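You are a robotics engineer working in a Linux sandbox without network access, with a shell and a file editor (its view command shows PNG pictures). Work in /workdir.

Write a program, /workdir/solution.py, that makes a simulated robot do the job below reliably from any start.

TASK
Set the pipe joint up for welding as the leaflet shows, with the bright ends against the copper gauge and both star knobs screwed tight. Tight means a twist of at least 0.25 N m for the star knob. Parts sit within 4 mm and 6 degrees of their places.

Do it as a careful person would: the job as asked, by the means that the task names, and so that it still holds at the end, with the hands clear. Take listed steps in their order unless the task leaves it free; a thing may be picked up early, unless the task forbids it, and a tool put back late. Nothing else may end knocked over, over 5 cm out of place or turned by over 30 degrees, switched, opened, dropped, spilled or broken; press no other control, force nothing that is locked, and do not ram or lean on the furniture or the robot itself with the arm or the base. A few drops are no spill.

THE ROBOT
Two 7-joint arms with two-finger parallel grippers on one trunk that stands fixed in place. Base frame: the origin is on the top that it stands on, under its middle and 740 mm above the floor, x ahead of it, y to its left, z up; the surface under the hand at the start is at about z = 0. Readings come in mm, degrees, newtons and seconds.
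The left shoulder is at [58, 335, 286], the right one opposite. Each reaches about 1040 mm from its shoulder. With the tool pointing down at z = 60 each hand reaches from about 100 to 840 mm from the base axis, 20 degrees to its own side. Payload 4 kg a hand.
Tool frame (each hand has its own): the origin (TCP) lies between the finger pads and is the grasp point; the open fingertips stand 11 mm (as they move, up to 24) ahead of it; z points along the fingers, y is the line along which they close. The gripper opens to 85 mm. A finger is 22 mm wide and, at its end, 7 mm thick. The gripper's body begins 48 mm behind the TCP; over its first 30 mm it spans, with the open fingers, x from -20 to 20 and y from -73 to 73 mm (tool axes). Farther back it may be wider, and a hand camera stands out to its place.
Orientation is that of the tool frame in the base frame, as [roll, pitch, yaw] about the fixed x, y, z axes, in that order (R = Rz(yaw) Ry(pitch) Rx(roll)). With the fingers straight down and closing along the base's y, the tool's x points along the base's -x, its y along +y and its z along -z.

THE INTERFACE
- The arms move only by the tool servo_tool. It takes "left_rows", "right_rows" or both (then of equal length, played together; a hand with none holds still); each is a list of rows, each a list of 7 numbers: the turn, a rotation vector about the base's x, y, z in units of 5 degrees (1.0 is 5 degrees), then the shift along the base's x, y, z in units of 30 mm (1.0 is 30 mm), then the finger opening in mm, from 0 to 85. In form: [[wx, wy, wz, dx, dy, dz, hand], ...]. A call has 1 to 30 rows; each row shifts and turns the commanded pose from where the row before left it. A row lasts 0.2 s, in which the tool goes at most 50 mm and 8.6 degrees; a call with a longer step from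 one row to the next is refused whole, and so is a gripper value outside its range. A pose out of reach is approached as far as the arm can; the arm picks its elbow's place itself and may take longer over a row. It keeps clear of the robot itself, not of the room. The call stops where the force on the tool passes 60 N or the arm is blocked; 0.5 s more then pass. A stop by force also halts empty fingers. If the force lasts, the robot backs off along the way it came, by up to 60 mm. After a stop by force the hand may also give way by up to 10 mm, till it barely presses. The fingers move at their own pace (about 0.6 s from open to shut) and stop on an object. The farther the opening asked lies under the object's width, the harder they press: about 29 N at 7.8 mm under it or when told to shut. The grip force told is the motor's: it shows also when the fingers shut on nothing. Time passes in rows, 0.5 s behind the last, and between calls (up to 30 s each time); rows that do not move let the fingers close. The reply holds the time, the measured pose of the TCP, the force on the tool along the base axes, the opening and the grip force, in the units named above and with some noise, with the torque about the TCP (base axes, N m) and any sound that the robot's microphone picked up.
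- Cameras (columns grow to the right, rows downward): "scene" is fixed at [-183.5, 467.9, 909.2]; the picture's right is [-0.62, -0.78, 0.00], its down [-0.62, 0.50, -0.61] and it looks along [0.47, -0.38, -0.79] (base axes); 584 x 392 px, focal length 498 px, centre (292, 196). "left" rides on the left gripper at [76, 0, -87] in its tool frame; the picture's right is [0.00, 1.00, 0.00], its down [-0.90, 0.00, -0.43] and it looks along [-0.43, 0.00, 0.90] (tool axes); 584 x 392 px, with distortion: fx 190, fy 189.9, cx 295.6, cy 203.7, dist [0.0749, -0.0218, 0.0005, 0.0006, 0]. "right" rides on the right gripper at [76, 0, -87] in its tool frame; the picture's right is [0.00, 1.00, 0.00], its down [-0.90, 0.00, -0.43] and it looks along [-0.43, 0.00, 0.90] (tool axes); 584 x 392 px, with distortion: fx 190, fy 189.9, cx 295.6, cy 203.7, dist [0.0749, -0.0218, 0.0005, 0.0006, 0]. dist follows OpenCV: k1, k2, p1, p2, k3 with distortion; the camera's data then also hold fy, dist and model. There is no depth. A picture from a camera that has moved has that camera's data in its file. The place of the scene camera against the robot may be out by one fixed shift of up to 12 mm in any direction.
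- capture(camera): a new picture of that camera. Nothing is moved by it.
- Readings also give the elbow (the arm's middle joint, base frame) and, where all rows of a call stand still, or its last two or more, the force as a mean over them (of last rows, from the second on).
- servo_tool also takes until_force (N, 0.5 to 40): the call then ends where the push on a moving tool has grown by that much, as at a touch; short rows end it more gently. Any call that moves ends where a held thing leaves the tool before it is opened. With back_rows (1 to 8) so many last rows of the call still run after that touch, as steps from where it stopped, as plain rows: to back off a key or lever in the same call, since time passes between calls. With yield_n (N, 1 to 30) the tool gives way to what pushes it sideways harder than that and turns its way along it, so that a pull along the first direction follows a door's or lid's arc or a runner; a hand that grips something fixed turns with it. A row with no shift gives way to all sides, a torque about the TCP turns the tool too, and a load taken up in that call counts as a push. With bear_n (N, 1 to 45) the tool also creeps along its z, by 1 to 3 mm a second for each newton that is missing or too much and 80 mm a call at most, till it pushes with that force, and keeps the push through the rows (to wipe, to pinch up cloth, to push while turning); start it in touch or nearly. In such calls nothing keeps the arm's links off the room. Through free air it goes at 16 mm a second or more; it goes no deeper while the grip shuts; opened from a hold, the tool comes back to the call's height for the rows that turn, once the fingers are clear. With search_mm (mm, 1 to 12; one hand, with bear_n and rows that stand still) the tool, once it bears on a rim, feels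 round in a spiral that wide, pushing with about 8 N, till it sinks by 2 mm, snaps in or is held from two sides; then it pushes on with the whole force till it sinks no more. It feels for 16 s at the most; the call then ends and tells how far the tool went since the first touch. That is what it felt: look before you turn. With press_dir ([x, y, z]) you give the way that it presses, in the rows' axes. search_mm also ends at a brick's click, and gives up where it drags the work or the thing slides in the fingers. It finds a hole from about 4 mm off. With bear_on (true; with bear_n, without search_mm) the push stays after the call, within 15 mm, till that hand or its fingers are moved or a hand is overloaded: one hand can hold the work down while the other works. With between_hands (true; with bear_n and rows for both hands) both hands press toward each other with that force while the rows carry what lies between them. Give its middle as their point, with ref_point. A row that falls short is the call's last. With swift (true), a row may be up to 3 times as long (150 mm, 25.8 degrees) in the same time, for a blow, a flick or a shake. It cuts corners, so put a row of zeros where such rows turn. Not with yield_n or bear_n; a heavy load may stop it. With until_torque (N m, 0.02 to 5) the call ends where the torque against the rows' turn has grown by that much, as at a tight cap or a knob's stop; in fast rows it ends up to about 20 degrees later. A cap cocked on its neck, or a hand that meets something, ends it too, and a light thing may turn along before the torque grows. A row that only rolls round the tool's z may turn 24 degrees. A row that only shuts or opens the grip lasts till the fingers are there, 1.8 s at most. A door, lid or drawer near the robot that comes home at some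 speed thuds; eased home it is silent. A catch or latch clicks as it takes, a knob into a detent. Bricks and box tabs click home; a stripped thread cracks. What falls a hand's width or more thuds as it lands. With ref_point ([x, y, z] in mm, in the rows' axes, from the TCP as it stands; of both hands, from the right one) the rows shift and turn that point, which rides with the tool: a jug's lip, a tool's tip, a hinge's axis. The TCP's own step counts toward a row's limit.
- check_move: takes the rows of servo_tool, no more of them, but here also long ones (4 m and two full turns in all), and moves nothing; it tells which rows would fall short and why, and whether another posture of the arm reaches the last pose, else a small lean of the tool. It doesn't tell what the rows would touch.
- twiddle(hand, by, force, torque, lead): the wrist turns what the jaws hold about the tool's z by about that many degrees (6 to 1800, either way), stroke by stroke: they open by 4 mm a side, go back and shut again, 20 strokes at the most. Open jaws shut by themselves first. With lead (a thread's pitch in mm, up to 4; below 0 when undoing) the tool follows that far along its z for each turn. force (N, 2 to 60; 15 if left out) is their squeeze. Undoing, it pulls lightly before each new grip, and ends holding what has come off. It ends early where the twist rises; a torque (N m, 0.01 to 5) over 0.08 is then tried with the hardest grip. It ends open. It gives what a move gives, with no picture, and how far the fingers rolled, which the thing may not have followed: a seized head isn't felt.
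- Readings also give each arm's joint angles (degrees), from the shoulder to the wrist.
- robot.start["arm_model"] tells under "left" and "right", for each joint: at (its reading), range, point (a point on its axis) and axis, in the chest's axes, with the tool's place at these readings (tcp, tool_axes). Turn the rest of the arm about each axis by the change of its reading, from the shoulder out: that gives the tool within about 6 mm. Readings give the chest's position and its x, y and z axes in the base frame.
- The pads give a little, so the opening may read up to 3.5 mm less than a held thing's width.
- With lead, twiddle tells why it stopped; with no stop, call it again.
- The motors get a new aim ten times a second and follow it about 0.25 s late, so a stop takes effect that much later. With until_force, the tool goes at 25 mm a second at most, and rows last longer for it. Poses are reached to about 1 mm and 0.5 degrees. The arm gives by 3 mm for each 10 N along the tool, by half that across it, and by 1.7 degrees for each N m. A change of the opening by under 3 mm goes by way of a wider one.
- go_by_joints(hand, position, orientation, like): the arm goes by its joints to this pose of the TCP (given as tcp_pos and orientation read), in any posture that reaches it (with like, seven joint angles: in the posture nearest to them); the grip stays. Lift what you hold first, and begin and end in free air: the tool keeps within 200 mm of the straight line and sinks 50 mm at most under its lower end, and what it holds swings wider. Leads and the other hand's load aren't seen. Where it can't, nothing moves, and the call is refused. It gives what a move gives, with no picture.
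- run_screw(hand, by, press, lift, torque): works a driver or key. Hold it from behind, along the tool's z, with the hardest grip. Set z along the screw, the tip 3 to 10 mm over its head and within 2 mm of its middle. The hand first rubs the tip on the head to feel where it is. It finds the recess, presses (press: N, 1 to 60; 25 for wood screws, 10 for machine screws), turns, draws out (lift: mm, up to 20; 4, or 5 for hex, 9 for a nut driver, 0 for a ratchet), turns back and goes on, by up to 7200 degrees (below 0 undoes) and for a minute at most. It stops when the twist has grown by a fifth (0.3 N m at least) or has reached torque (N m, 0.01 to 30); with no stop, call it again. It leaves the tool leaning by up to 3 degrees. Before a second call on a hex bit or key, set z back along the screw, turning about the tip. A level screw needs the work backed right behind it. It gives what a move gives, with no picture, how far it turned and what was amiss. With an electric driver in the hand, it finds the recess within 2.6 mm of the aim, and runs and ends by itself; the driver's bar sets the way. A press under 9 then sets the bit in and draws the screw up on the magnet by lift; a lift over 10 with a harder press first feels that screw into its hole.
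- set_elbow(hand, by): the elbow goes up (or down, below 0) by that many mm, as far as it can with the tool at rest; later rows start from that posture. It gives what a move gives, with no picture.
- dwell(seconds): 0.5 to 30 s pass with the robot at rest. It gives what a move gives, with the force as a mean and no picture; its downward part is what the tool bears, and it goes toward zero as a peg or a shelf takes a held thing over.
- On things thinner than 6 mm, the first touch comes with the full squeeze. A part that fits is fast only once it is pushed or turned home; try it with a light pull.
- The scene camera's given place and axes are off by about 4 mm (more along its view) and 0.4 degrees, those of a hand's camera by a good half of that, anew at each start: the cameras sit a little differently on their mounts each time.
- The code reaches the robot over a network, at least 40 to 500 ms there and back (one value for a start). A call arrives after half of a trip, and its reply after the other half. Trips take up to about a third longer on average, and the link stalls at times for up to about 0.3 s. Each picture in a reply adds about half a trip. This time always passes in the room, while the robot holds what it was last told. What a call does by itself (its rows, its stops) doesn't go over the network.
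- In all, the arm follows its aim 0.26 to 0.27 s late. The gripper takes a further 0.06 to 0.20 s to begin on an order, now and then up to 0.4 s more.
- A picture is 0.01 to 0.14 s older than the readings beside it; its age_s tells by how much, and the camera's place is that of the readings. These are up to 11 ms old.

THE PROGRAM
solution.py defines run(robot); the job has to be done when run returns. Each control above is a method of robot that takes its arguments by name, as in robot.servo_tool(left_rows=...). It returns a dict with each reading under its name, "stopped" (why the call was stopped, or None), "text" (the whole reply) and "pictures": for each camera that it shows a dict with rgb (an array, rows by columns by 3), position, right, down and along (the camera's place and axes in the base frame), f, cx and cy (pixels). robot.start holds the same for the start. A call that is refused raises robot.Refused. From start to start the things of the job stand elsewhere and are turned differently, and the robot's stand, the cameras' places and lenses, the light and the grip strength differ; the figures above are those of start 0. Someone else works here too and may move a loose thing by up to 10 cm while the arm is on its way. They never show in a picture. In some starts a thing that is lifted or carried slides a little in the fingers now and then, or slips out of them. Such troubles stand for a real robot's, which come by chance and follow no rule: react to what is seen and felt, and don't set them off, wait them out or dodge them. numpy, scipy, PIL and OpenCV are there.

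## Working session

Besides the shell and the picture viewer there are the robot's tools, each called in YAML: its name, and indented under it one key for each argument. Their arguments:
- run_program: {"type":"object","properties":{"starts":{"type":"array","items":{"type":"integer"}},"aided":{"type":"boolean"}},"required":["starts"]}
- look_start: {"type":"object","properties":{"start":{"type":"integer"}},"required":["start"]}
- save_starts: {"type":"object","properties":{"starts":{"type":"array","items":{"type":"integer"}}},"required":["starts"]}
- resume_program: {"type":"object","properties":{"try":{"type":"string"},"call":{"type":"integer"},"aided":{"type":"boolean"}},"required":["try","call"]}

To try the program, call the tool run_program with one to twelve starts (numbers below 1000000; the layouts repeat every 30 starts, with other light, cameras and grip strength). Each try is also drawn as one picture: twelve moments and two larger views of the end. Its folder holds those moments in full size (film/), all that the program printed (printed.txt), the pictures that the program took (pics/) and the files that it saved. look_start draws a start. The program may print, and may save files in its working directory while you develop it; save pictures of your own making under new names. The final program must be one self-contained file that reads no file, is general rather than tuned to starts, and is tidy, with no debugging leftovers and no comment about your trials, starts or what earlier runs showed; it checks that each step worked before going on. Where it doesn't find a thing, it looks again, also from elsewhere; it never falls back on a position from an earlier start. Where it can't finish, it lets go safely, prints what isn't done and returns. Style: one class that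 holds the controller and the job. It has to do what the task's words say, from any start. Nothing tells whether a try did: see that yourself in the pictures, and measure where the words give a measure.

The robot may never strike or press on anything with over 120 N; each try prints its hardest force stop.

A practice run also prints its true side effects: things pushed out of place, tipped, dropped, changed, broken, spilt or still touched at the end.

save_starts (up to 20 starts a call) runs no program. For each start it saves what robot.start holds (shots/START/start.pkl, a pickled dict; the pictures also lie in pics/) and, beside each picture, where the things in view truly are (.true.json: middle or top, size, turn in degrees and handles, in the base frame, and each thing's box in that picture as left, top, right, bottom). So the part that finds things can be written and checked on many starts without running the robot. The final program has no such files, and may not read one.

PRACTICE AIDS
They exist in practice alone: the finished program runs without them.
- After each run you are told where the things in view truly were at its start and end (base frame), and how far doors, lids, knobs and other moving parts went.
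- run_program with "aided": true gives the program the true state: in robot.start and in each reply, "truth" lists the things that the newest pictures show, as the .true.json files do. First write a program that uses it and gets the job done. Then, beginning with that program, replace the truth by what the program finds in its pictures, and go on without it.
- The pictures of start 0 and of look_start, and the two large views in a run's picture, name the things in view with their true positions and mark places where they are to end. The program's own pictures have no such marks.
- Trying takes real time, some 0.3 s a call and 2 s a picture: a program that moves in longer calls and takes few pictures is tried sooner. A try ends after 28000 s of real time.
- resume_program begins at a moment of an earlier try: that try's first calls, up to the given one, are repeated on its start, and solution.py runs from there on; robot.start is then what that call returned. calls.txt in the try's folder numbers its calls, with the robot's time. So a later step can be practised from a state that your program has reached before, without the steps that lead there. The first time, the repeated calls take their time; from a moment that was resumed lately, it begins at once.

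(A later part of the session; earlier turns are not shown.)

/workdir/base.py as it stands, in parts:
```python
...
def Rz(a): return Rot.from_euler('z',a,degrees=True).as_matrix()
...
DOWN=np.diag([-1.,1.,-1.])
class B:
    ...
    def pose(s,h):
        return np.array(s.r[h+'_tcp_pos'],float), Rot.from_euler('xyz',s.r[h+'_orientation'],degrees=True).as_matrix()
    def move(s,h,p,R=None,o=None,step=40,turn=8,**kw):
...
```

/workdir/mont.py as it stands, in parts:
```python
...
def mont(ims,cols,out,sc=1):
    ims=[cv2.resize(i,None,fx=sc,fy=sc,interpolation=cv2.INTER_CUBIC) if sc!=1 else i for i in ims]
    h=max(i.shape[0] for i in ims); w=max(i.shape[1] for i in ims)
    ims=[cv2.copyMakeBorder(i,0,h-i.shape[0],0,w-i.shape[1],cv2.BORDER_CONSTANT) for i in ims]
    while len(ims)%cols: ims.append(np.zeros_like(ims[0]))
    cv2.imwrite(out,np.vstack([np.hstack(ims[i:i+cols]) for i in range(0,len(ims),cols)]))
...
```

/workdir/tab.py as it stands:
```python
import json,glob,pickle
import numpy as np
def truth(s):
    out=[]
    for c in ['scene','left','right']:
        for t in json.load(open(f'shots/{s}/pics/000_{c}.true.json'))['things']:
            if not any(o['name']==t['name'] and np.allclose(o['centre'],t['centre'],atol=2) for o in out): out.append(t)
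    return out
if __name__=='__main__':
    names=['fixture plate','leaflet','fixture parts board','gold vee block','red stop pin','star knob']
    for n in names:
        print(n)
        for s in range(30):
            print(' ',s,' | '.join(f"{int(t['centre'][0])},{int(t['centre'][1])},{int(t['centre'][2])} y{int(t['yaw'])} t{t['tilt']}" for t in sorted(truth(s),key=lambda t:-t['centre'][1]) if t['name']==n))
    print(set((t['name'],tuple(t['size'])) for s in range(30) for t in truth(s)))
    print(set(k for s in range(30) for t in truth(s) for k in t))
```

View /workdir/v/m.png

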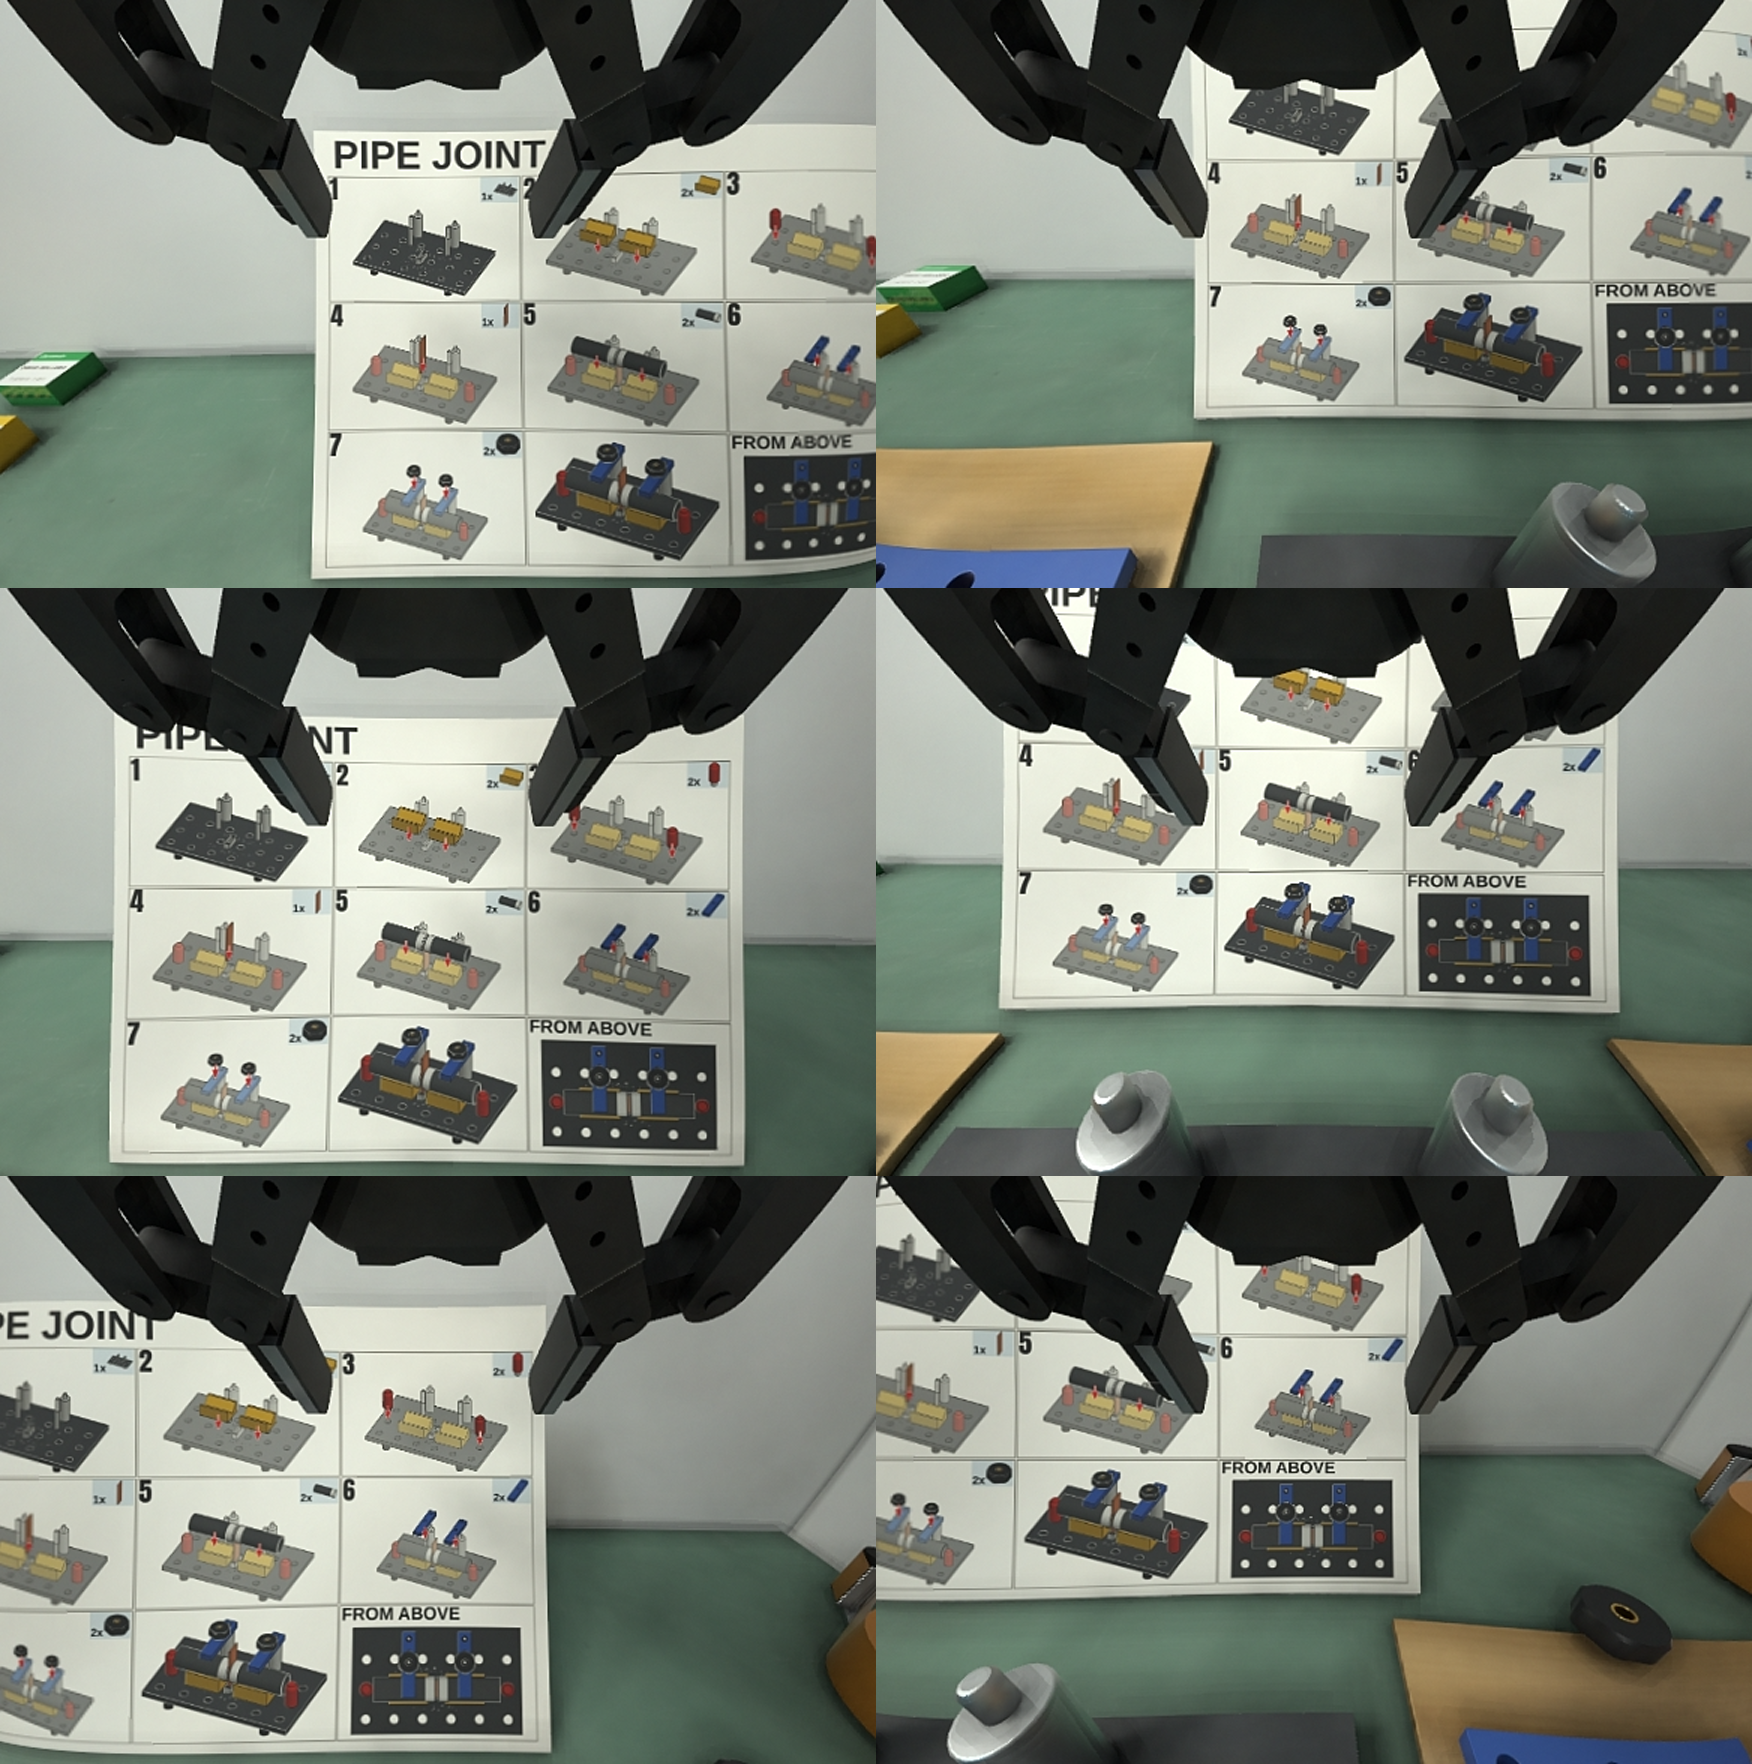

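```bash
cd /workdir; python3 -c "
import pickle,mont,cv2
S=pickle.load(open('runs/004_start1/shots.pkl','rb'))
I=[s['pictures']['left']['rgb'][::-1,::-1,::-1] for s in S]
a=I[3][275:385,215:490]; b=I[4][195:280,230:490]
mont.mont([a],1,'v/a.png',5)
mont.mont([I[i] for i in (7,8,9,10,11,12,13,14)],2,'v/m.png',1.4)
"
```

```text
(no output)
```

View /workdir/v/a.png

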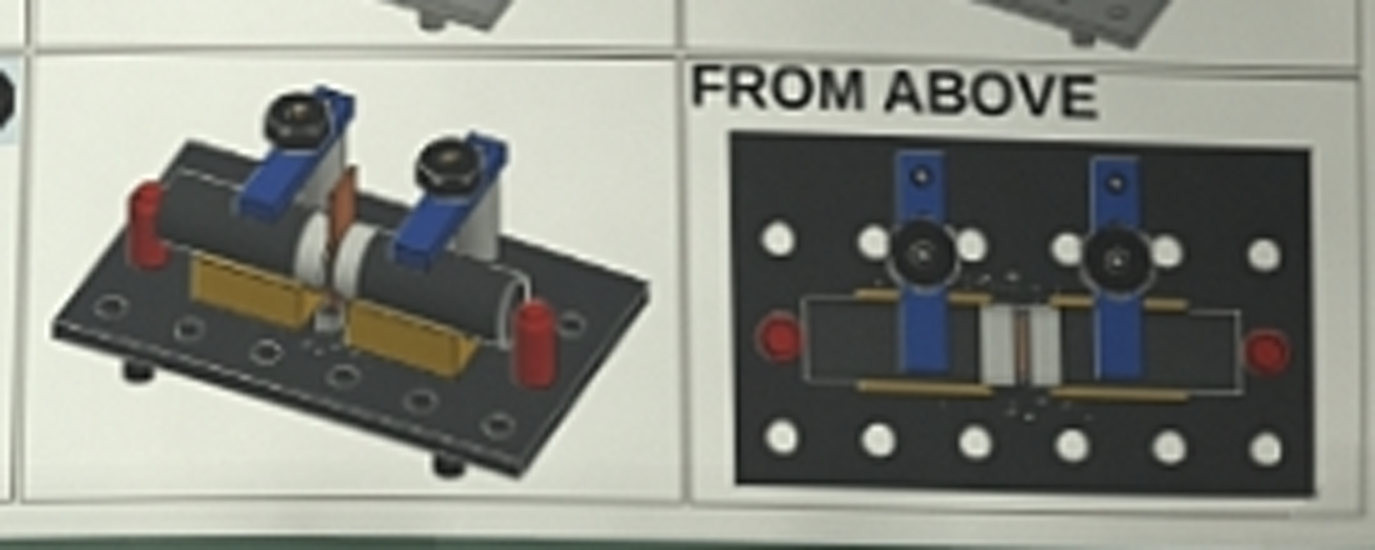

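View /workdir/v/m.png

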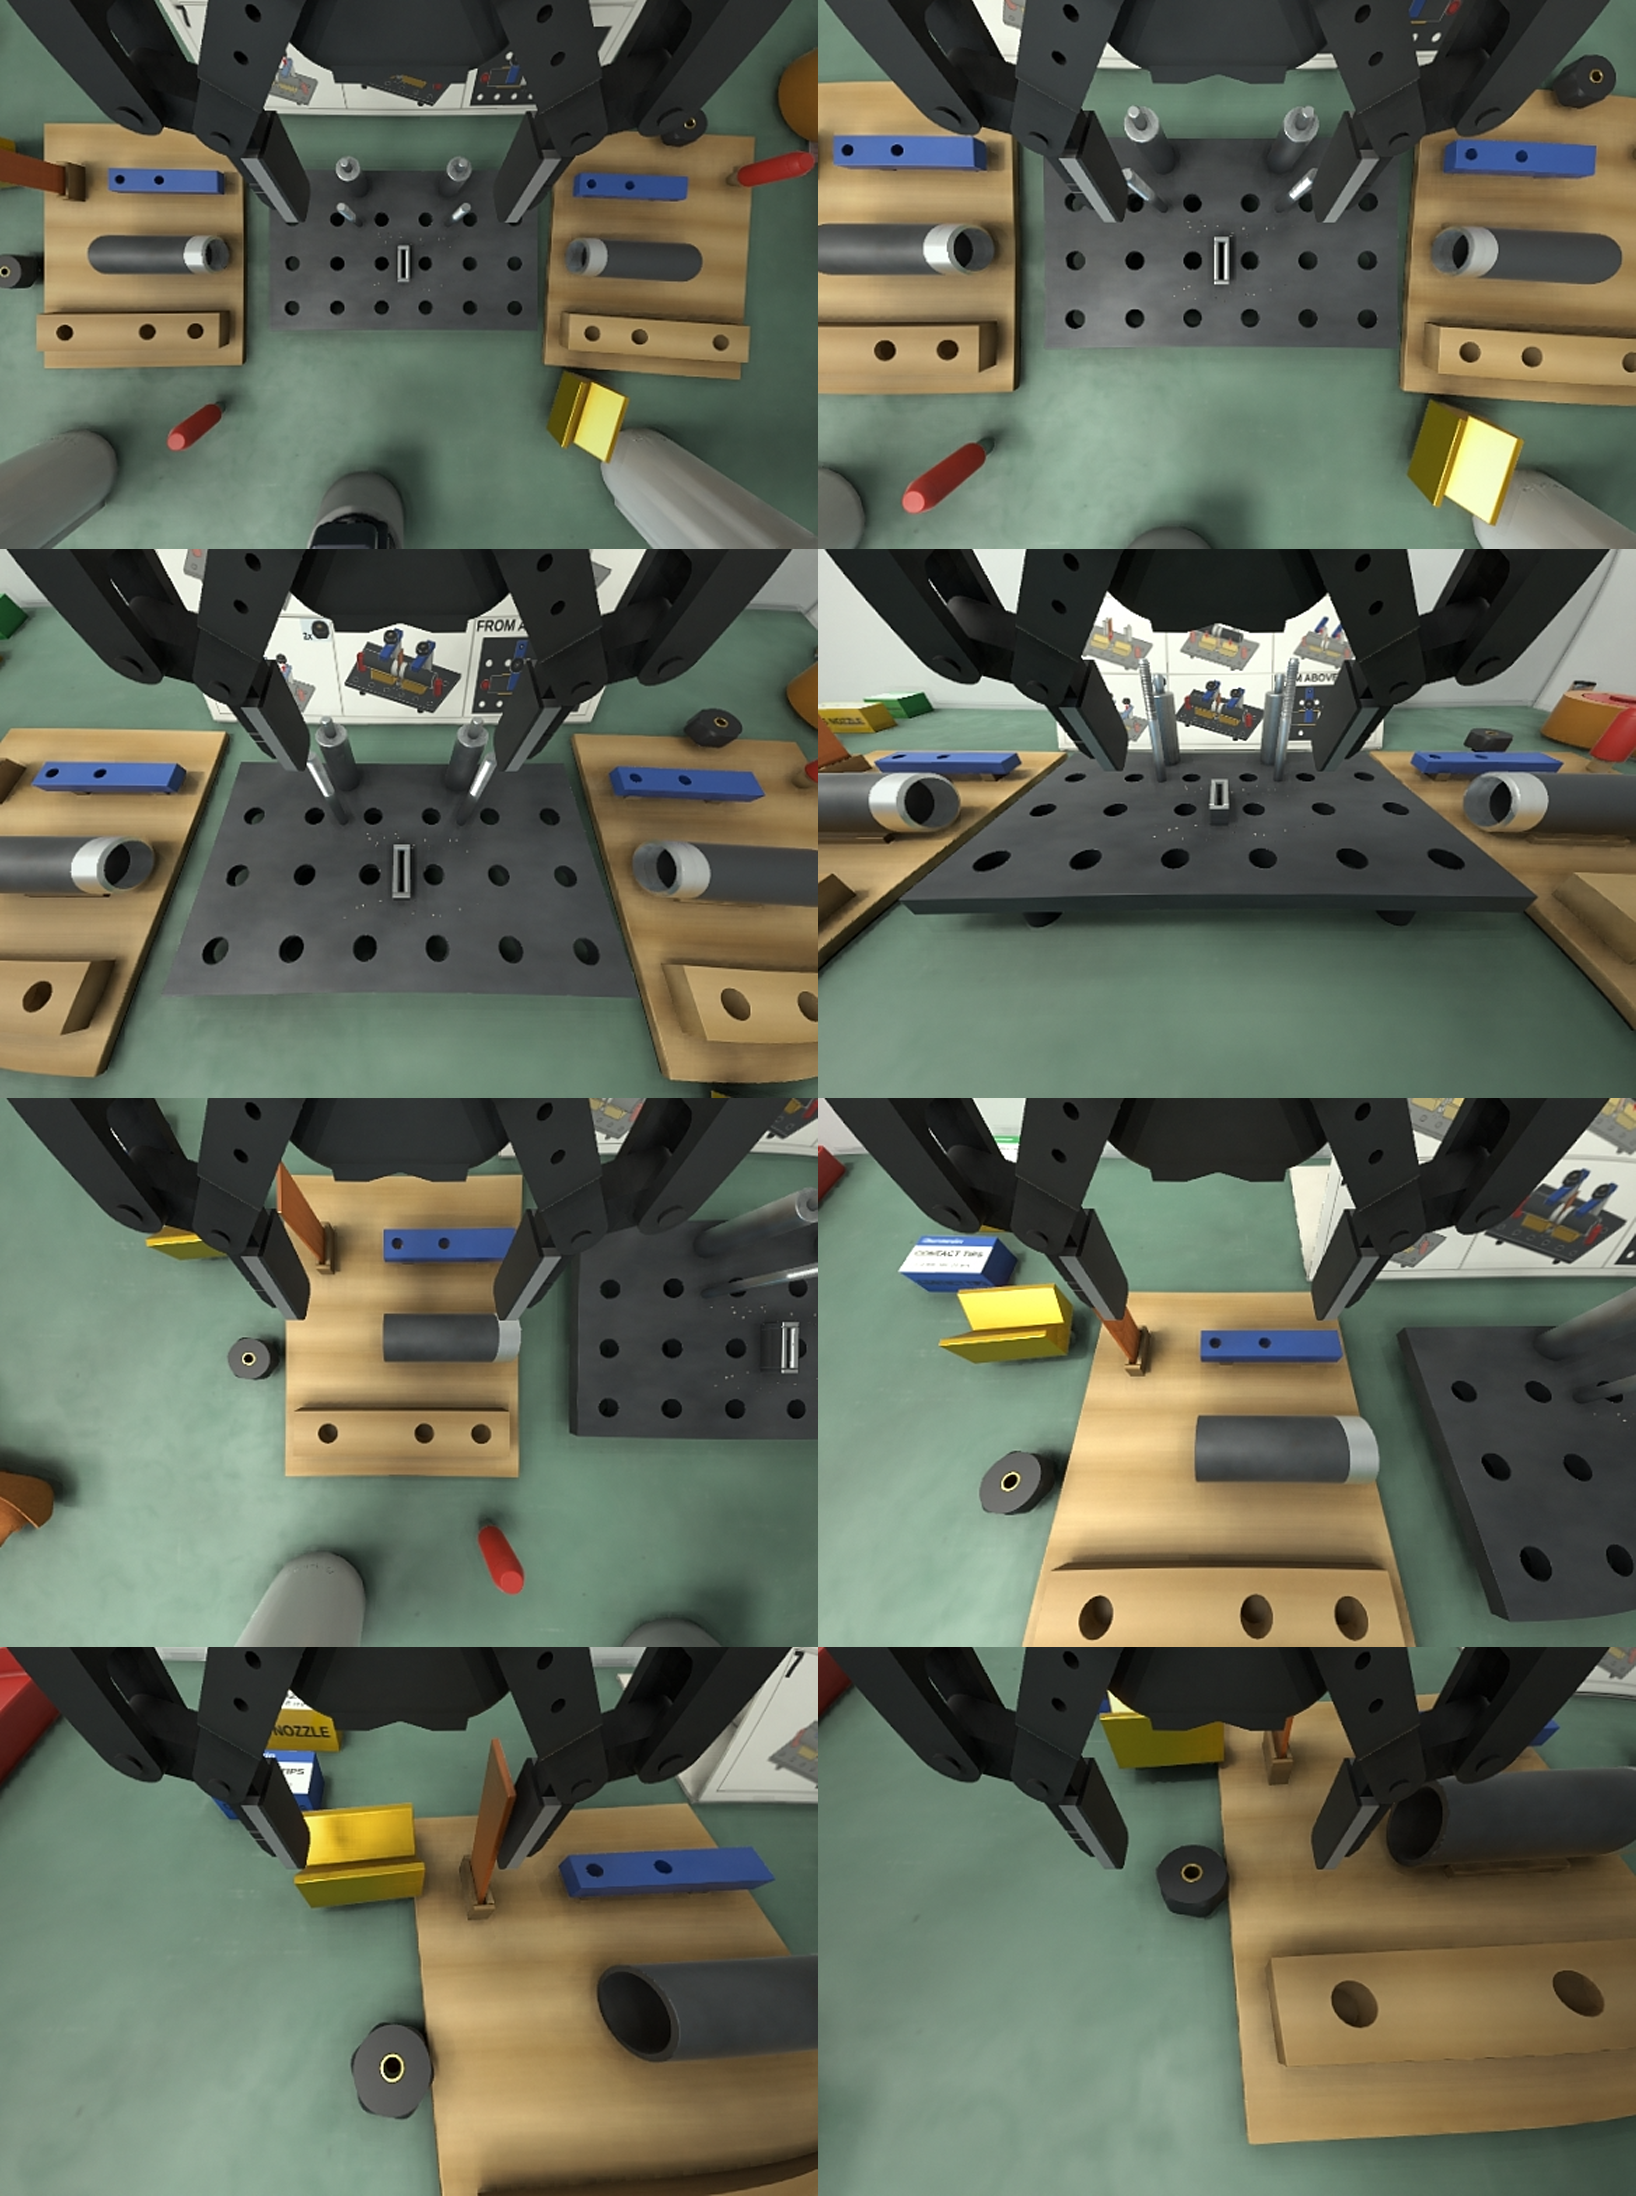

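```bash
cd /workdir; cat > cam.py <<'E'
import numpy as np, cv2
class Cam:
    def __init__(s,p):
        s.rgb=p['rgb']; s.c=np.array(p['position'],float)
        R=np.array([p['right'],p['down'],p['along']],float).T
        u,_,vt=np.linalg.svd(R); s.R=u@vt
        s.K=np.array([[p['f'],0,p['cx']],[0,p.get('fy',p['f']),p['cy']],[0,0,1.]]); s.d=np.array(p.get('dist',np.zeros(5)),float)
    def proj(s,P):
        q=(np.asarray(P,float)-s.c)@s.R
        z=np.maximum(q[...,2],1e-3); x=q[...,0]/z; y=q[...,1]/z; r=np.minimum(x*x+y*y,4.0)
        k1,k2,p1,p2,k3=s.d; g=1+k1*r+k2*r*r
        return np.stack([s.K[0,0]*(x*g+2*p1*x*y+p2*(r+2*x*x))+s.K[0,2],s.K[1,1]*(y*g+p1*(r+2*y*y)+2*p2*x*y)+s.K[1,2]],-1)
    def ray(s,uv):
        n=cv2.undistortPointsIter(np.array(uv,float).reshape(-1,1,2),s.K,s.d,None,None,(3,30,1e-6)).reshape(-1,2)
        d=np.c_[n,np.ones(len(n))]@s.R.T
        return d/np.linalg.norm(d,axis=1)[:,None]
    def onz(s,uv,z):
        d=s.ray(uv); return s.c+d*((z-s.c[2])/d[:,2])[:,None]
    def ortho(s,x0,x1,y0,y1,z,res=1.,T=np.eye(4)):
        X,Y=np.meshgrid(np.arange(x1,x0,-res),np.arange(y1,y0,-res),indexing='ij')
        P=np.stack([X,Y,np.full_like(X,z,dtype=float)],-1)@T[:3,:3].T+T[:3,3]
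        uv=s.proj(P).astype(np.float32)
        return cv2.remap(s.rgb,uv[...,0],uv[...,1],cv2.INTER_CUBIC)
def tri(obs):
    A=np.zeros((3,3)); b=np.zeros(3)
    for c,uv in obs:
        d=c.ray([uv])[0]; M=np.eye(3)-np.outer(d,d); A+=M; b+=M@c.c
    p=np.linalg.solve(A,b); return p,[np.round(c.proj(p)-uv,1) for c,uv in obs]
E
python3 -c "
import pickle,mont,cv2,numpy as np
from cam import *
from tab import truth
from base import Rz
ims=[]
for s in (2,9,18,5,6,29):
    d=pickle.load(open(f'shots/{s}/start.pkl','rb'))
    t=[t for t in truth(s) if t['name']=='fixture plate'][0]
    T=np.eye(4); T[:3,:3]=Rz(t['yaw']+90); T[:2,3]=t['centre'][:2]
    im=Cam(d['pictures']['scene']).ortho(-600,600,-900,900,0,3,T)[:,:,::-1].copy()
    for k in range(-800,900,200): cv2.putText(im,str(k),(int((900-k)/3)-10,395),0,.35,(0,255,255)); cv2.line(im,(int((900-k)/3),0),(int((900-k)/3),380),(0,255,255),1)
    for k in range(-400,600,200): cv2.putText(im,str(k),(0,int((600-k)/3)),0,.35,(0,255,255)); cv2.line(im,(0,int((600-k)/3)),(600,int((600-k)/3)),(0,255,255),1)
    ims.append(im)
mont.mont(ims,2,'v/m.png')
"
```

```text
(no output)
```

View /workdir/v/m.png

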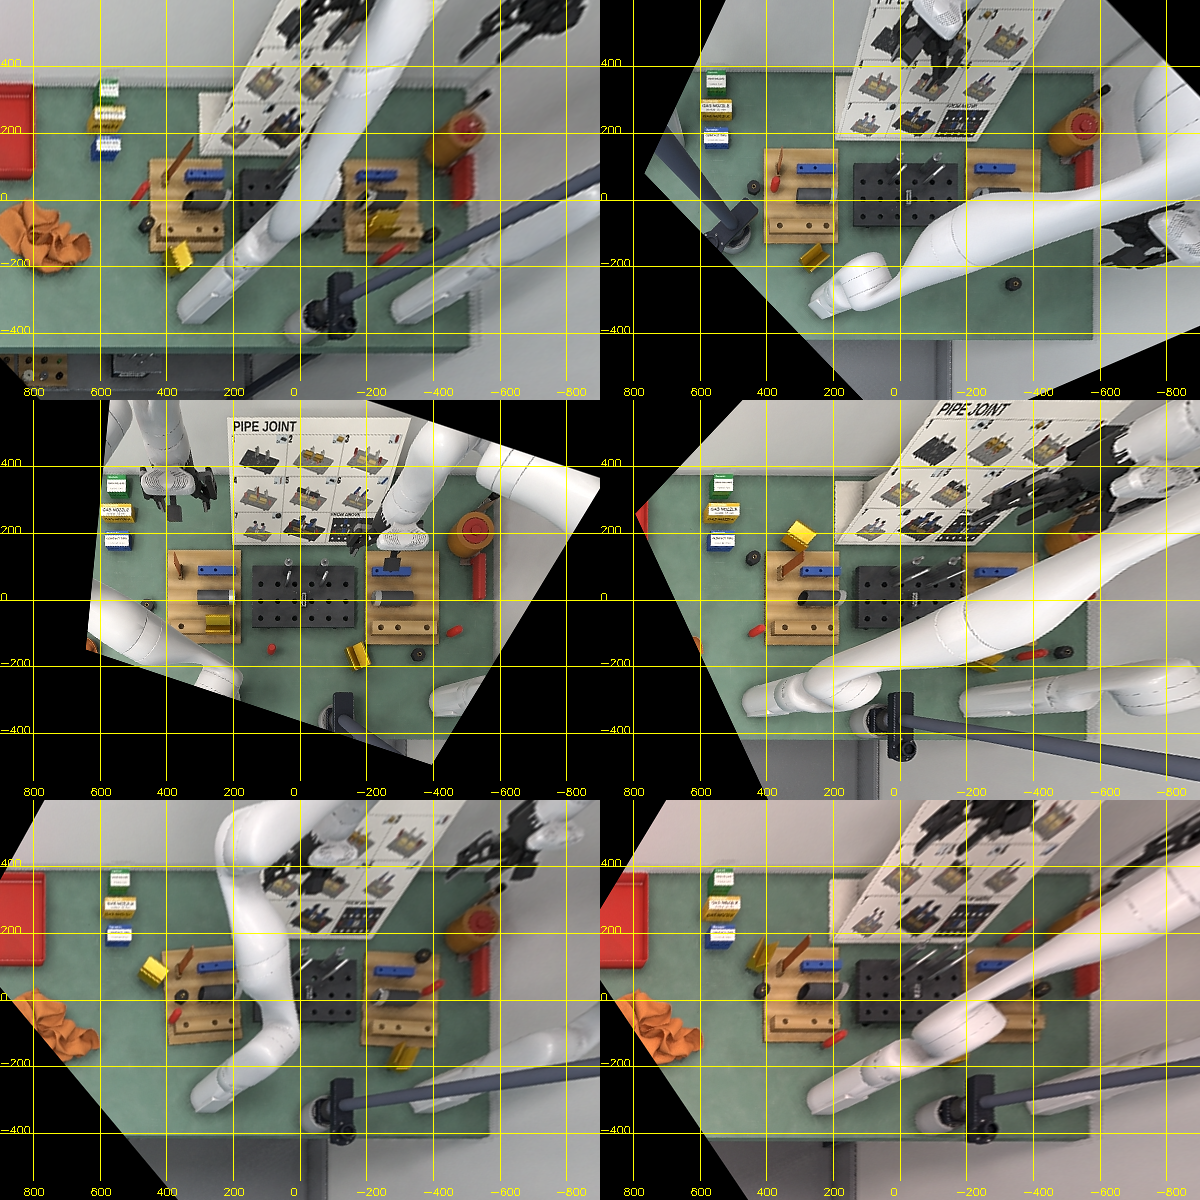

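```bash
cd /workdir; cat > zoom.py <<'E'
import cv2,numpy as np
def zoom(rgb,x0,y0,w,h,sc=8,gain=1.0):
    im=cv2.resize(np.clip(rgb[y0:y0+h,x0:x0+w,::-1]*float(gain),0,255).astype(np.uint8),None,fx=sc,fy=sc,interpolation=cv2.INTER_CUBIC)
    for x in range((x0+9)//10*10,x0+w,10):
        X=int((x-x0+.5)*sc); cv2.line(im,(X,0),(X,8),(0,255,255)); cv2.putText(im,str(x),(X-10,18),0,.33,(0,255,255))
    for y in range((y0+9)//10*10,y0+h,10):
        Y=int((y-y0+.5)*sc); cv2.line(im,(0,Y),(8,Y),(0,255,255)); cv2.putText(im,str(y),(10,Y+3),0,.33,(0,255,255))
    return im
E
python3 -c "
import pickle,mont,cv2,numpy as np
from cam import *
from tab import truth
from base import Rz
from scipy.optimize import least_squares
from scipy.spatial.transform import Rotation as Rot
ims=[]
for s in (2,6):
    d=pickle.load(open(f'shots/{s}/start.pkl','rb'))
    t=[t for t in truth(s) if t['name']=='fixture plate'][0]
    T=np.eye(4); T[:3,:3]=Rz(t['yaw']+90); T[:2,3]=t['centre'][:2]
    im=Cam(d['pictures']['scene']).ortho(-800,400,-1200,0,-740,3,T)[:,:,::-1].copy()
    for k in range(-1100,0,100): cv2.putText(im,str(k),(int((0-k)/3)-10,395),0,.3,(0,255,255)); cv2.line(im,(int((0-k)/3),0),(int((0-k)/3),380),(0,255,255),1)
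    ims.append(im)
S=pickle.load(open('runs/004_start1/shots.pkl','rb'))
C=[Cam(s['pictures']['left']) for s in S]
# holes
obs=[]
for i in (7,8,9,10,11):
    c=C[i]; g=cv2.cvtColor(c.rgb,cv2.COLOR_RGB2GRAY).astype(np.float32)
    for a in (-50,0,50):
        for b in range(-125,126,50):
            P=np.array([300+a,-50+b,32.])
            X,Y=np.meshgrid(np.arange(-15,15.1,.5),np.arange(-15,15.1,.5),indexing='ij')
            uv=c.proj(P+np.stack([X,Y,0*X],-1)).astype(np.float32)
            pt=cv2.remap(g,uv[...,0],uv[...,1],cv2.INTER_LINEAR)
            bg=np.median(pt[np.hypot(X,Y)>12]); lo=np.percentile(pt,8)
            m=pt<(bg+lo)/2
            A=m.sum()*.25
            if 150<A<300 and not m[np.hypot(X,Y)>14.5].any(): obs.append((i,a,b,c.proj(P+[X[m].mean(),Y[m].mean(),0]),2*np.sqrt(A/np.pi)))
print(len(obs),np.median([o[4] for o in obs]))
import copy
def cams(x):
    out={}
    for i in range(len(C)):
        c=copy.copy(C[i]); c.c=c.c+c.R@x[4:7]; c.R=c.R@Rot.from_rotvec(x[7:10],degrees=True).as_matrix(); out[i]=c
    return out
def f(x):
    cc=cams(x)
    return np.concatenate([cc[i].proj(x[:3]+Rz(x[3])@[a,b,0])-uv for i,a,b,uv,_ in obs]+[x[4:7]*.02,x[7:10]*.2])
r=least_squares(f,[300,-50,32,0,0,0,0,0,0,0],loss='soft_l1',f_scale=.3); print(np.round(r.x,2),np.median(abs(r.fun)),r.fun.std())
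pickle.dump(cams(r.x),open('c4.pkl','wb'))
mont.mont(ims,2,'v/m.png')
from zoom import zoom
mont.mont([zoom(C[8].rgb,210,195,180,130,5,1.3),zoom(C[10].rgb,210,190,180,130,5,1.3)],2,'v/a.png')
"
```

```text
66 15.614895365256892
[ 2.9968e+02 -4.0450e+01  3.0080e+01  6.0000e-02  8.4200e+00  4.6000e-01
 -1.9800e+00 -4.0000e-02  2.3000e-01  1.5000e-01] 0.09347914474498964 0.2602043699226669
```

View /workdir/v/m.png

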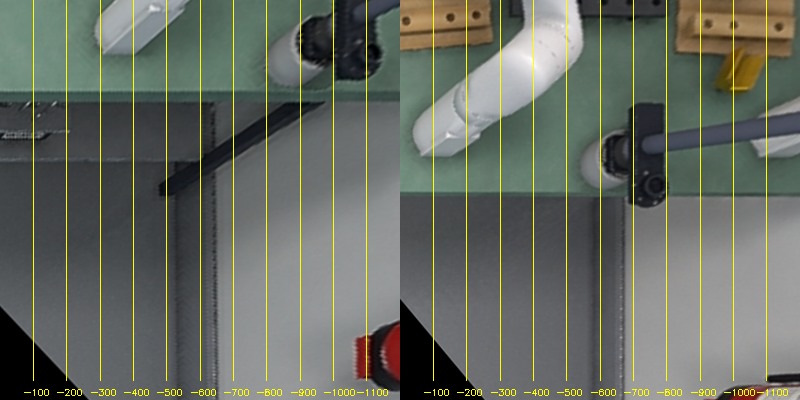

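View /workdir/v/a.png

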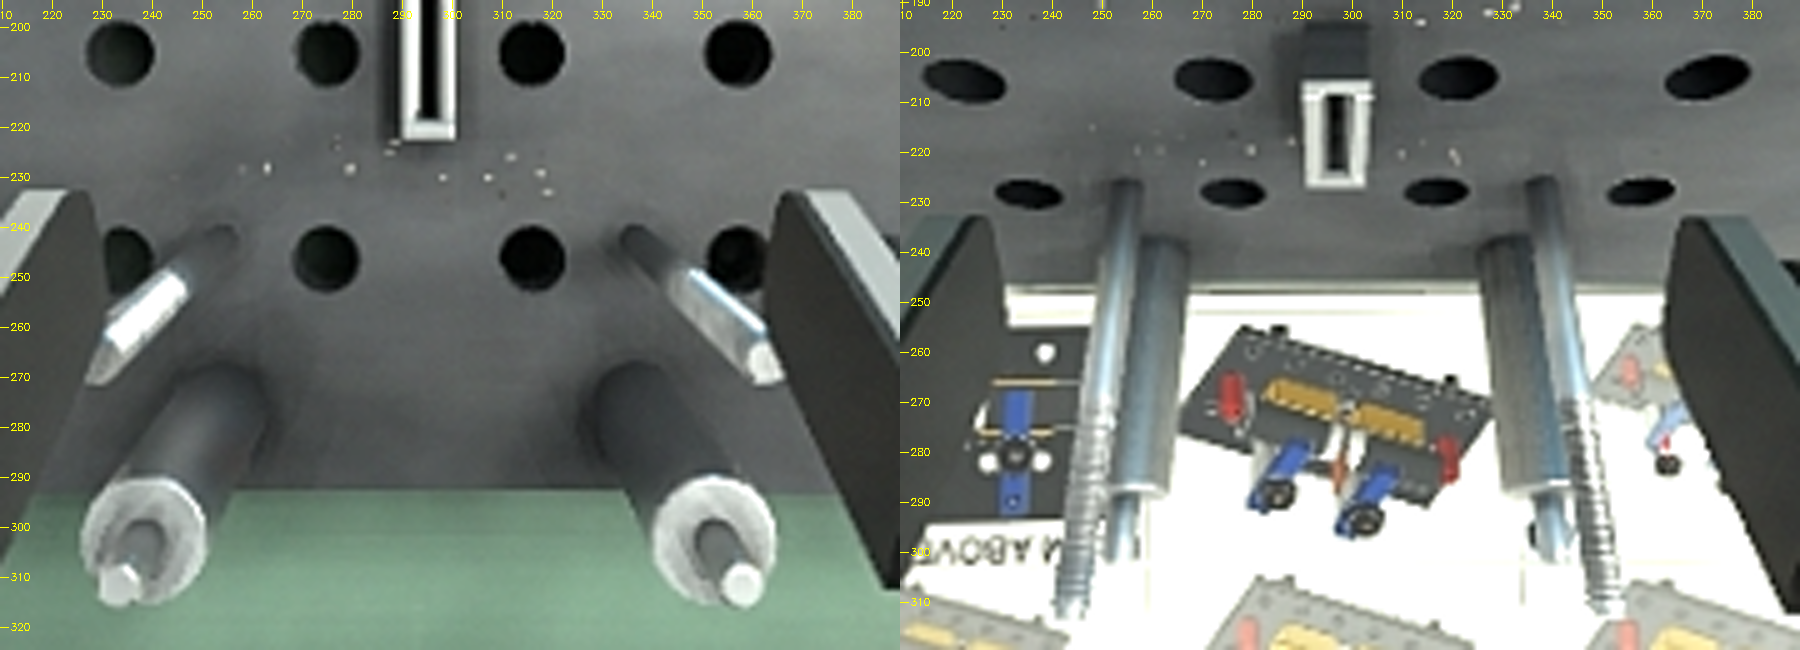

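```bash
cd /workdir; cat > kin.py <<'E'
import numpy as np
from scipy.spatial.transform import Rotation as Rot
def fk(m,q,upto=7):
    R=np.eye(3); t=np.zeros(3); pts=[]; axs=[]
    for i in range(7):
        a=np.array(m['axis'][i]); p=np.array(m['point'][i]); a/=np.linalg.norm(a)
        pts.append(R@p+t); axs.append(R@a)
        Q=Rot.from_rotvec(a*(q[i]-m['at'][i]),degrees=True).as_matrix()
        t=R@(p-Q@p)+t; R=R@Q
    return R@np.array(m['tcp'])+t,R@np.array(m['tool_axes']).T,np.array(pts),np.array(axs)
E
python3 -c "
import pickle,numpy as np
from kin import *
np.set_printoptions(suppress=True,precision=2)
d=pickle.load(open('shots/0/start.pkl','rb'))
for h in ('left','right'):
    for x in fk(d['arm_model'][h],np.zeros(7)): print(x)
"
cat > e2.py <<'E'
def run(robot):
    b=B(robot)
    def st(h,tag):
        p,R=b.pose(h); W=p-309*R[:,2]; S=np.array([58,335 if h=='left' else -335,286]); n=np.cross([0,0,1],W-S); n/=np.linalg.norm(n)
        print('   ',tag,p,'elbow',b.r[h+'_elbow'],'off',round(float(n@(b.r[h+'_elbow']-S))),np.round(b.r[h+'_joint angles']),b.r['time_s'],b.r['stopped'])
    def zero(h,n=1):
        b.r=robot.servo_tool(**{h+'_rows':[[0,0,0,0,0,0,b.open[h]]]*n}); print('   zero',b.r[h+'_tcp_pos'],b.r[h+'_orientation'],b.r['time_s'])
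    h='right'
    st(h,'start')
    b.move('left',[350,400,300],DOWN); st('left','')
    b.move(h,[400,-300,230],DOWN); st(h,''); zero(h); zero(h); zero(h,5)
    b.r=robot.dwell(seconds=2); st(h,'dwell')
    b.r=robot.set_elbow(hand=h,by=200); st(h,'elbow up'); print(b.r['text'][-300:])
    for p in ([400,-300,150],[330,-330,150],[330,-330,230],[330,-330,330],[400,-450,230],[350,-100,230],[200,0,230],[400,-300,230]):
        b.move(h,p,DOWN); st(h,'')
    b.r=robot.go_by_joints(hand=h,position=[330,-330,230],orientation=[180,0,180],like=[0,0,0,110,0,70,170]); st(h,'gbj'); print(b.r['text'][-300:])
    for p in ([330,-330,150],[330,-330,330],[400,-450,230],[350,-100,230],[400,-300,230]):
        b.move(h,p,DOWN); st(h,'')
    b.r=robot.go_by_joints(hand=h,position=[350,-300,230],orientation=[180,0,0],like=[30,20,30,110,-10,70,0]); st(h,'gbj'); print(b.r['text'][-300:])
    R=Rz(180)@DOWN
    for p in ([350,-300,150],[330,-330,330],[400,-450,230],[350,-100,230],[200,0,230]):
        b.move(h,p,R); st(h,'')
    r=robot.check_move(right_rows=[[0,0,0,0,-10,-5,85]]); print({k:v for k,v in r.items() if k!='pictures'})
    for o in (85,70,50,30,10,0):
        b.move(h,[200,0,35],R,o); zero(h,3)
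        b.move(h,[200,0,0],R,o,step=2,until_force=3); print(b.r['text'][-200:] if o==85 else ''); zero(h,3); print('   F',b.r[h+'_ft_force'])
        b.move(h,[200,0,35],R,o)
E
cat base.py e2.py > solution.py
```

```text
[  60.07  328.64 1044.72]
[[-1.  0.  0.]
 [-0. -1. -0.]
 [ 0. -0.  1.]]
[[  60.    330.   -128.3 ]
 [  59.97  335.39    0.  ]
 [  59.97  341.71  210.38]
 [  60.    335.39  420.83]
 [  60.    328.99  629.23]
 [  60.02  328.8   735.22]
 [  60.1   328.64  902.72]]
[[ 0.  0. -1.]
 [-0.  1.  0.]
 [ 0.  0.  1.]
 [-0.  1. -0.]
 [ 0. -0.  1.]
 [-0.  1.  0.]
 [ 0. -0.  1.]]
[  59.95 -328.72 1044.63]
[[-1. -0.  0.]
 [ 0. -1.  0.]
 [ 0.  0.  1.]]
[[  60.   -330.   -128.3 ]
 [  59.99 -335.38    0.  ]
 [  60.01 -341.72  210.42]
 [  59.99 -335.34  420.77]
 [  59.97 -329.    629.15]
 [  59.95 -328.87  735.13]
 [  59.97 -328.67  902.63]]
[[ 0.  0.  1.]
 [ 0.  1.  0.]
 [-0.  0. -1.]
 [ 0.  1. -0.]
 [-0. -0. -1.]
 [-0.  1. -0.]
 [-0. -0. -1.]]
```

run_program:
  starts: [5]

```text
start 5: the program ran to its end; ended at 100 s after 58 calls; force stops 0; side effects: none; picture: runs/005_start5/film.png
truly, at the start (base frame, mm): gold vee block middle [538.0, 229.0, 23.0], turned -124.0 degrees; red stop pin middle [261.0, 354.0, 31.0], turned -100.0 degrees; steel pipe end middle [359.0, 160.0, 30.0], turned 0.0 degrees; blue clamp strap middle [440.0, 160.0, 25.0], turned 0.0 degrees; gold vee block middle [180.0, -316.0, 23.0], turned 66.0 degrees; red stop pin middle [194.0, -451.0, 31.0], turned -151.0 degrees; steel pipe end middle [359.0, -360.0, 30.0], turned -180.0 degrees; blue clamp strap middle [440.0, -360.0, 25.0], turned 0.0 degrees; copper gap gauge middle [440.0, 270.0, 57.0], turned -90.0 degrees; star knob middle [485.0, 352.0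, 11.0], turned 82.0 degrees; star knob middle [208.0, -582.0, 11.0], turned -56.0 degrees; fixture parts board middle [370.0, -400.0, 14.0], turned -90.0 degrees; leaflet middle [629.0, -113.0, 133.0], turned -90.0 degrees; fixture plate middle [365.0, -100.0, 60.0], turned -90.0 degrees; fixture parts board middle [370.0, 200.0, 14.0], turned -90.0 degrees; red tape gun middle [509.0, -599.0, 29.0], turned 0.0 degrees
truly, at the end (base frame, mm): gold vee block middle [538.0, 229.0, 23.0], turned -124.0 degrees; red stop pin middle [261.0, 354.0, 31.0], turned -100.0 degrees; steel pipe end middle [359.0, 160.0, 30.0], turned 0.0 degrees; blue clamp strap middle [440.0, 160.0, 25.0], turned 0.0 degrees; gold vee block middle [180.0, -316.0, 23.0], turned 66.0 degrees; red stop pin middle [194.0, -451.0, 31.0], turned -151.0 degrees; steel pipe end middle [359.0, -360.0, 30.0], turned -180.0 degrees; blue clamp strap middle [440.0, -360.0, 25.0], turned 0.0 degrees; copper gap gauge middle [440.0, 270.0, 57.0], turned -90.0 degrees; star knob middle [485.0, 352.0, 11.0], turned 82.0 degrees; star knob middle [208.0, -582.0, 11.0], turned -56.0 degrees; fixture plate middle [365.0, -100.0, 60.0], turned -90.0 degrees; fixture parts board middle [370.0, 200.0, 14.0], turned -90.0 degrees; contact tip box middle [535.0, 450.0, 14.0], turned -90.0 degrees; orange spatter blanket middle [244.0, 639.0, 23.0], its own corners [[226.0, 650.0, 1.0], [197.0, 506.0, 27.0], [240.0, 629.0, 67.0], [319.0, 795.0, 6.0]], 24% lying open; gas nozzle box middle [615.0, 450.0, 18.0], turned -90.0 degrees
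on the tool changed by as much as was asked; the commanded pose now lies on the row's line, as far along as the tool got t 78.1 [] [ 65.  36.  -2. 123.   2.  21. -68.]

   zero [201.6, -0.5, 21.3] [-179.8, 0.4, 0.2] 79.3
   F [0.1, -0.8, -0.2]
move right [200   0  35] -> [199.3  -0.4  36.1] ang 0.36 F [0.3, 0.2, 0.1] open 50.4 None t 80.1 [] [ 66.  34.  -1. 123.   3.  23. -69.]
move right [200   0  35] -> [1.994e+02 1.000e-01 3.440e+01] ang 0.44 F [0.0, -0.1, 0.4] open 30.1 None t 81.4 [] [ 66.  34.  -1. 123.   2.  23. -70.]
   zero [199.4, 0.1, 34.5] [180.0, -0.3, -0.3] 82.6
move right [200   0   0] -> [200.5   1.   23.5] ang 0.41 F [0.4, -0.4, -0.2] open 29.9 stopped in row 7 (right hand): the force on the tool changed by as much as was asked; the commanded pose now lies on the row's line, as far along as the tool got t 84.7 [] [ 66.  36.  -2. 123.   2.  22. -69.]

   zero [201.1, 0.2, 23.7] [179.8, 0.2, -0.3] 85.9
   F [0.2, 0.2, 0.1]
move right [200   0  35] -> [ 1.989e+02 -1.000e-01  3.470e+01] ang 0.36 F [0.6, 0.5, -0.2] open 30.4 None t 86.7 [] [ 66.  34.  -1. 123.   2.  23. -69.]
move right [200   0  35] -> [200.4   0.5  35.6] ang 0.41 F [0.0, -0.2, -0.3] open 10.1 None t 88.0 [] [ 66.  34.  -2. 122.   2.  24. -69.]
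   zero [200.4, 0.5, 35.7] [179.8, 0.2, -0.3] 89.2
move right [200   0   0] -> [200.4   1.   24.4] ang 0.33 F [-0.2, -1.0, 0.9] open 10.1 stopped in row 7 (right hand): the force on the tool changed by as much as was asked; the commanded pose now lies on the row's line, as far along as the tool got t 91.2 [] [ 66.  36.  -1. 123.   2.  21. -69.]

   zero [200.5, 1.1, 24.4] [179.9, 0.1, -0.3] 92.4
   F [0.5, 0.0, 0.5]
move right [200   0  35] -> [199.9  -0.6  35.4] ang 0.25 F [0.6, -0.5, -0.3] open 10.0 None t 93.2 [] [ 66.  34.  -2. 123.   2.  23. -69.]
move right [200   0  35] -> [199.8  -0.5  35.4] ang 0.25 F [0.8, 0.2, 0.4] open 0.3 None t 94.5 [] [ 66.  34.  -2. 123.   2.  23. -69.]
   zero [199.8, -0.5, 35.4] [179.9, 0.1, 0.2] 95.8
move right [200   0   0] -> [199.7  -0.2  23.9] ang 0.28 F [-0.6, -0.2, 1.5] open 0.3 stopped in row 8 (right hand): the force on the tool changed by as much as was asked; the commanded pose now lies on the row's line, as far along as the tool got t 97.8 [] [ 66.  36.  -1. 124.   2.  21. -69.]

   zero [199.7, -0.0, 23.9] [-179.8, 0.0, 0.2] 99.0
   F [-0.2, 0.0, -0.1]
move right [200   0  35] -> [199.8  -0.3  35.2] ang 0.42 F [-0.2, 0.5, -0.5] open 0.3 None t 100.0 [] [ 66.  34.  -1. 123.   2.  22. -69.]
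```

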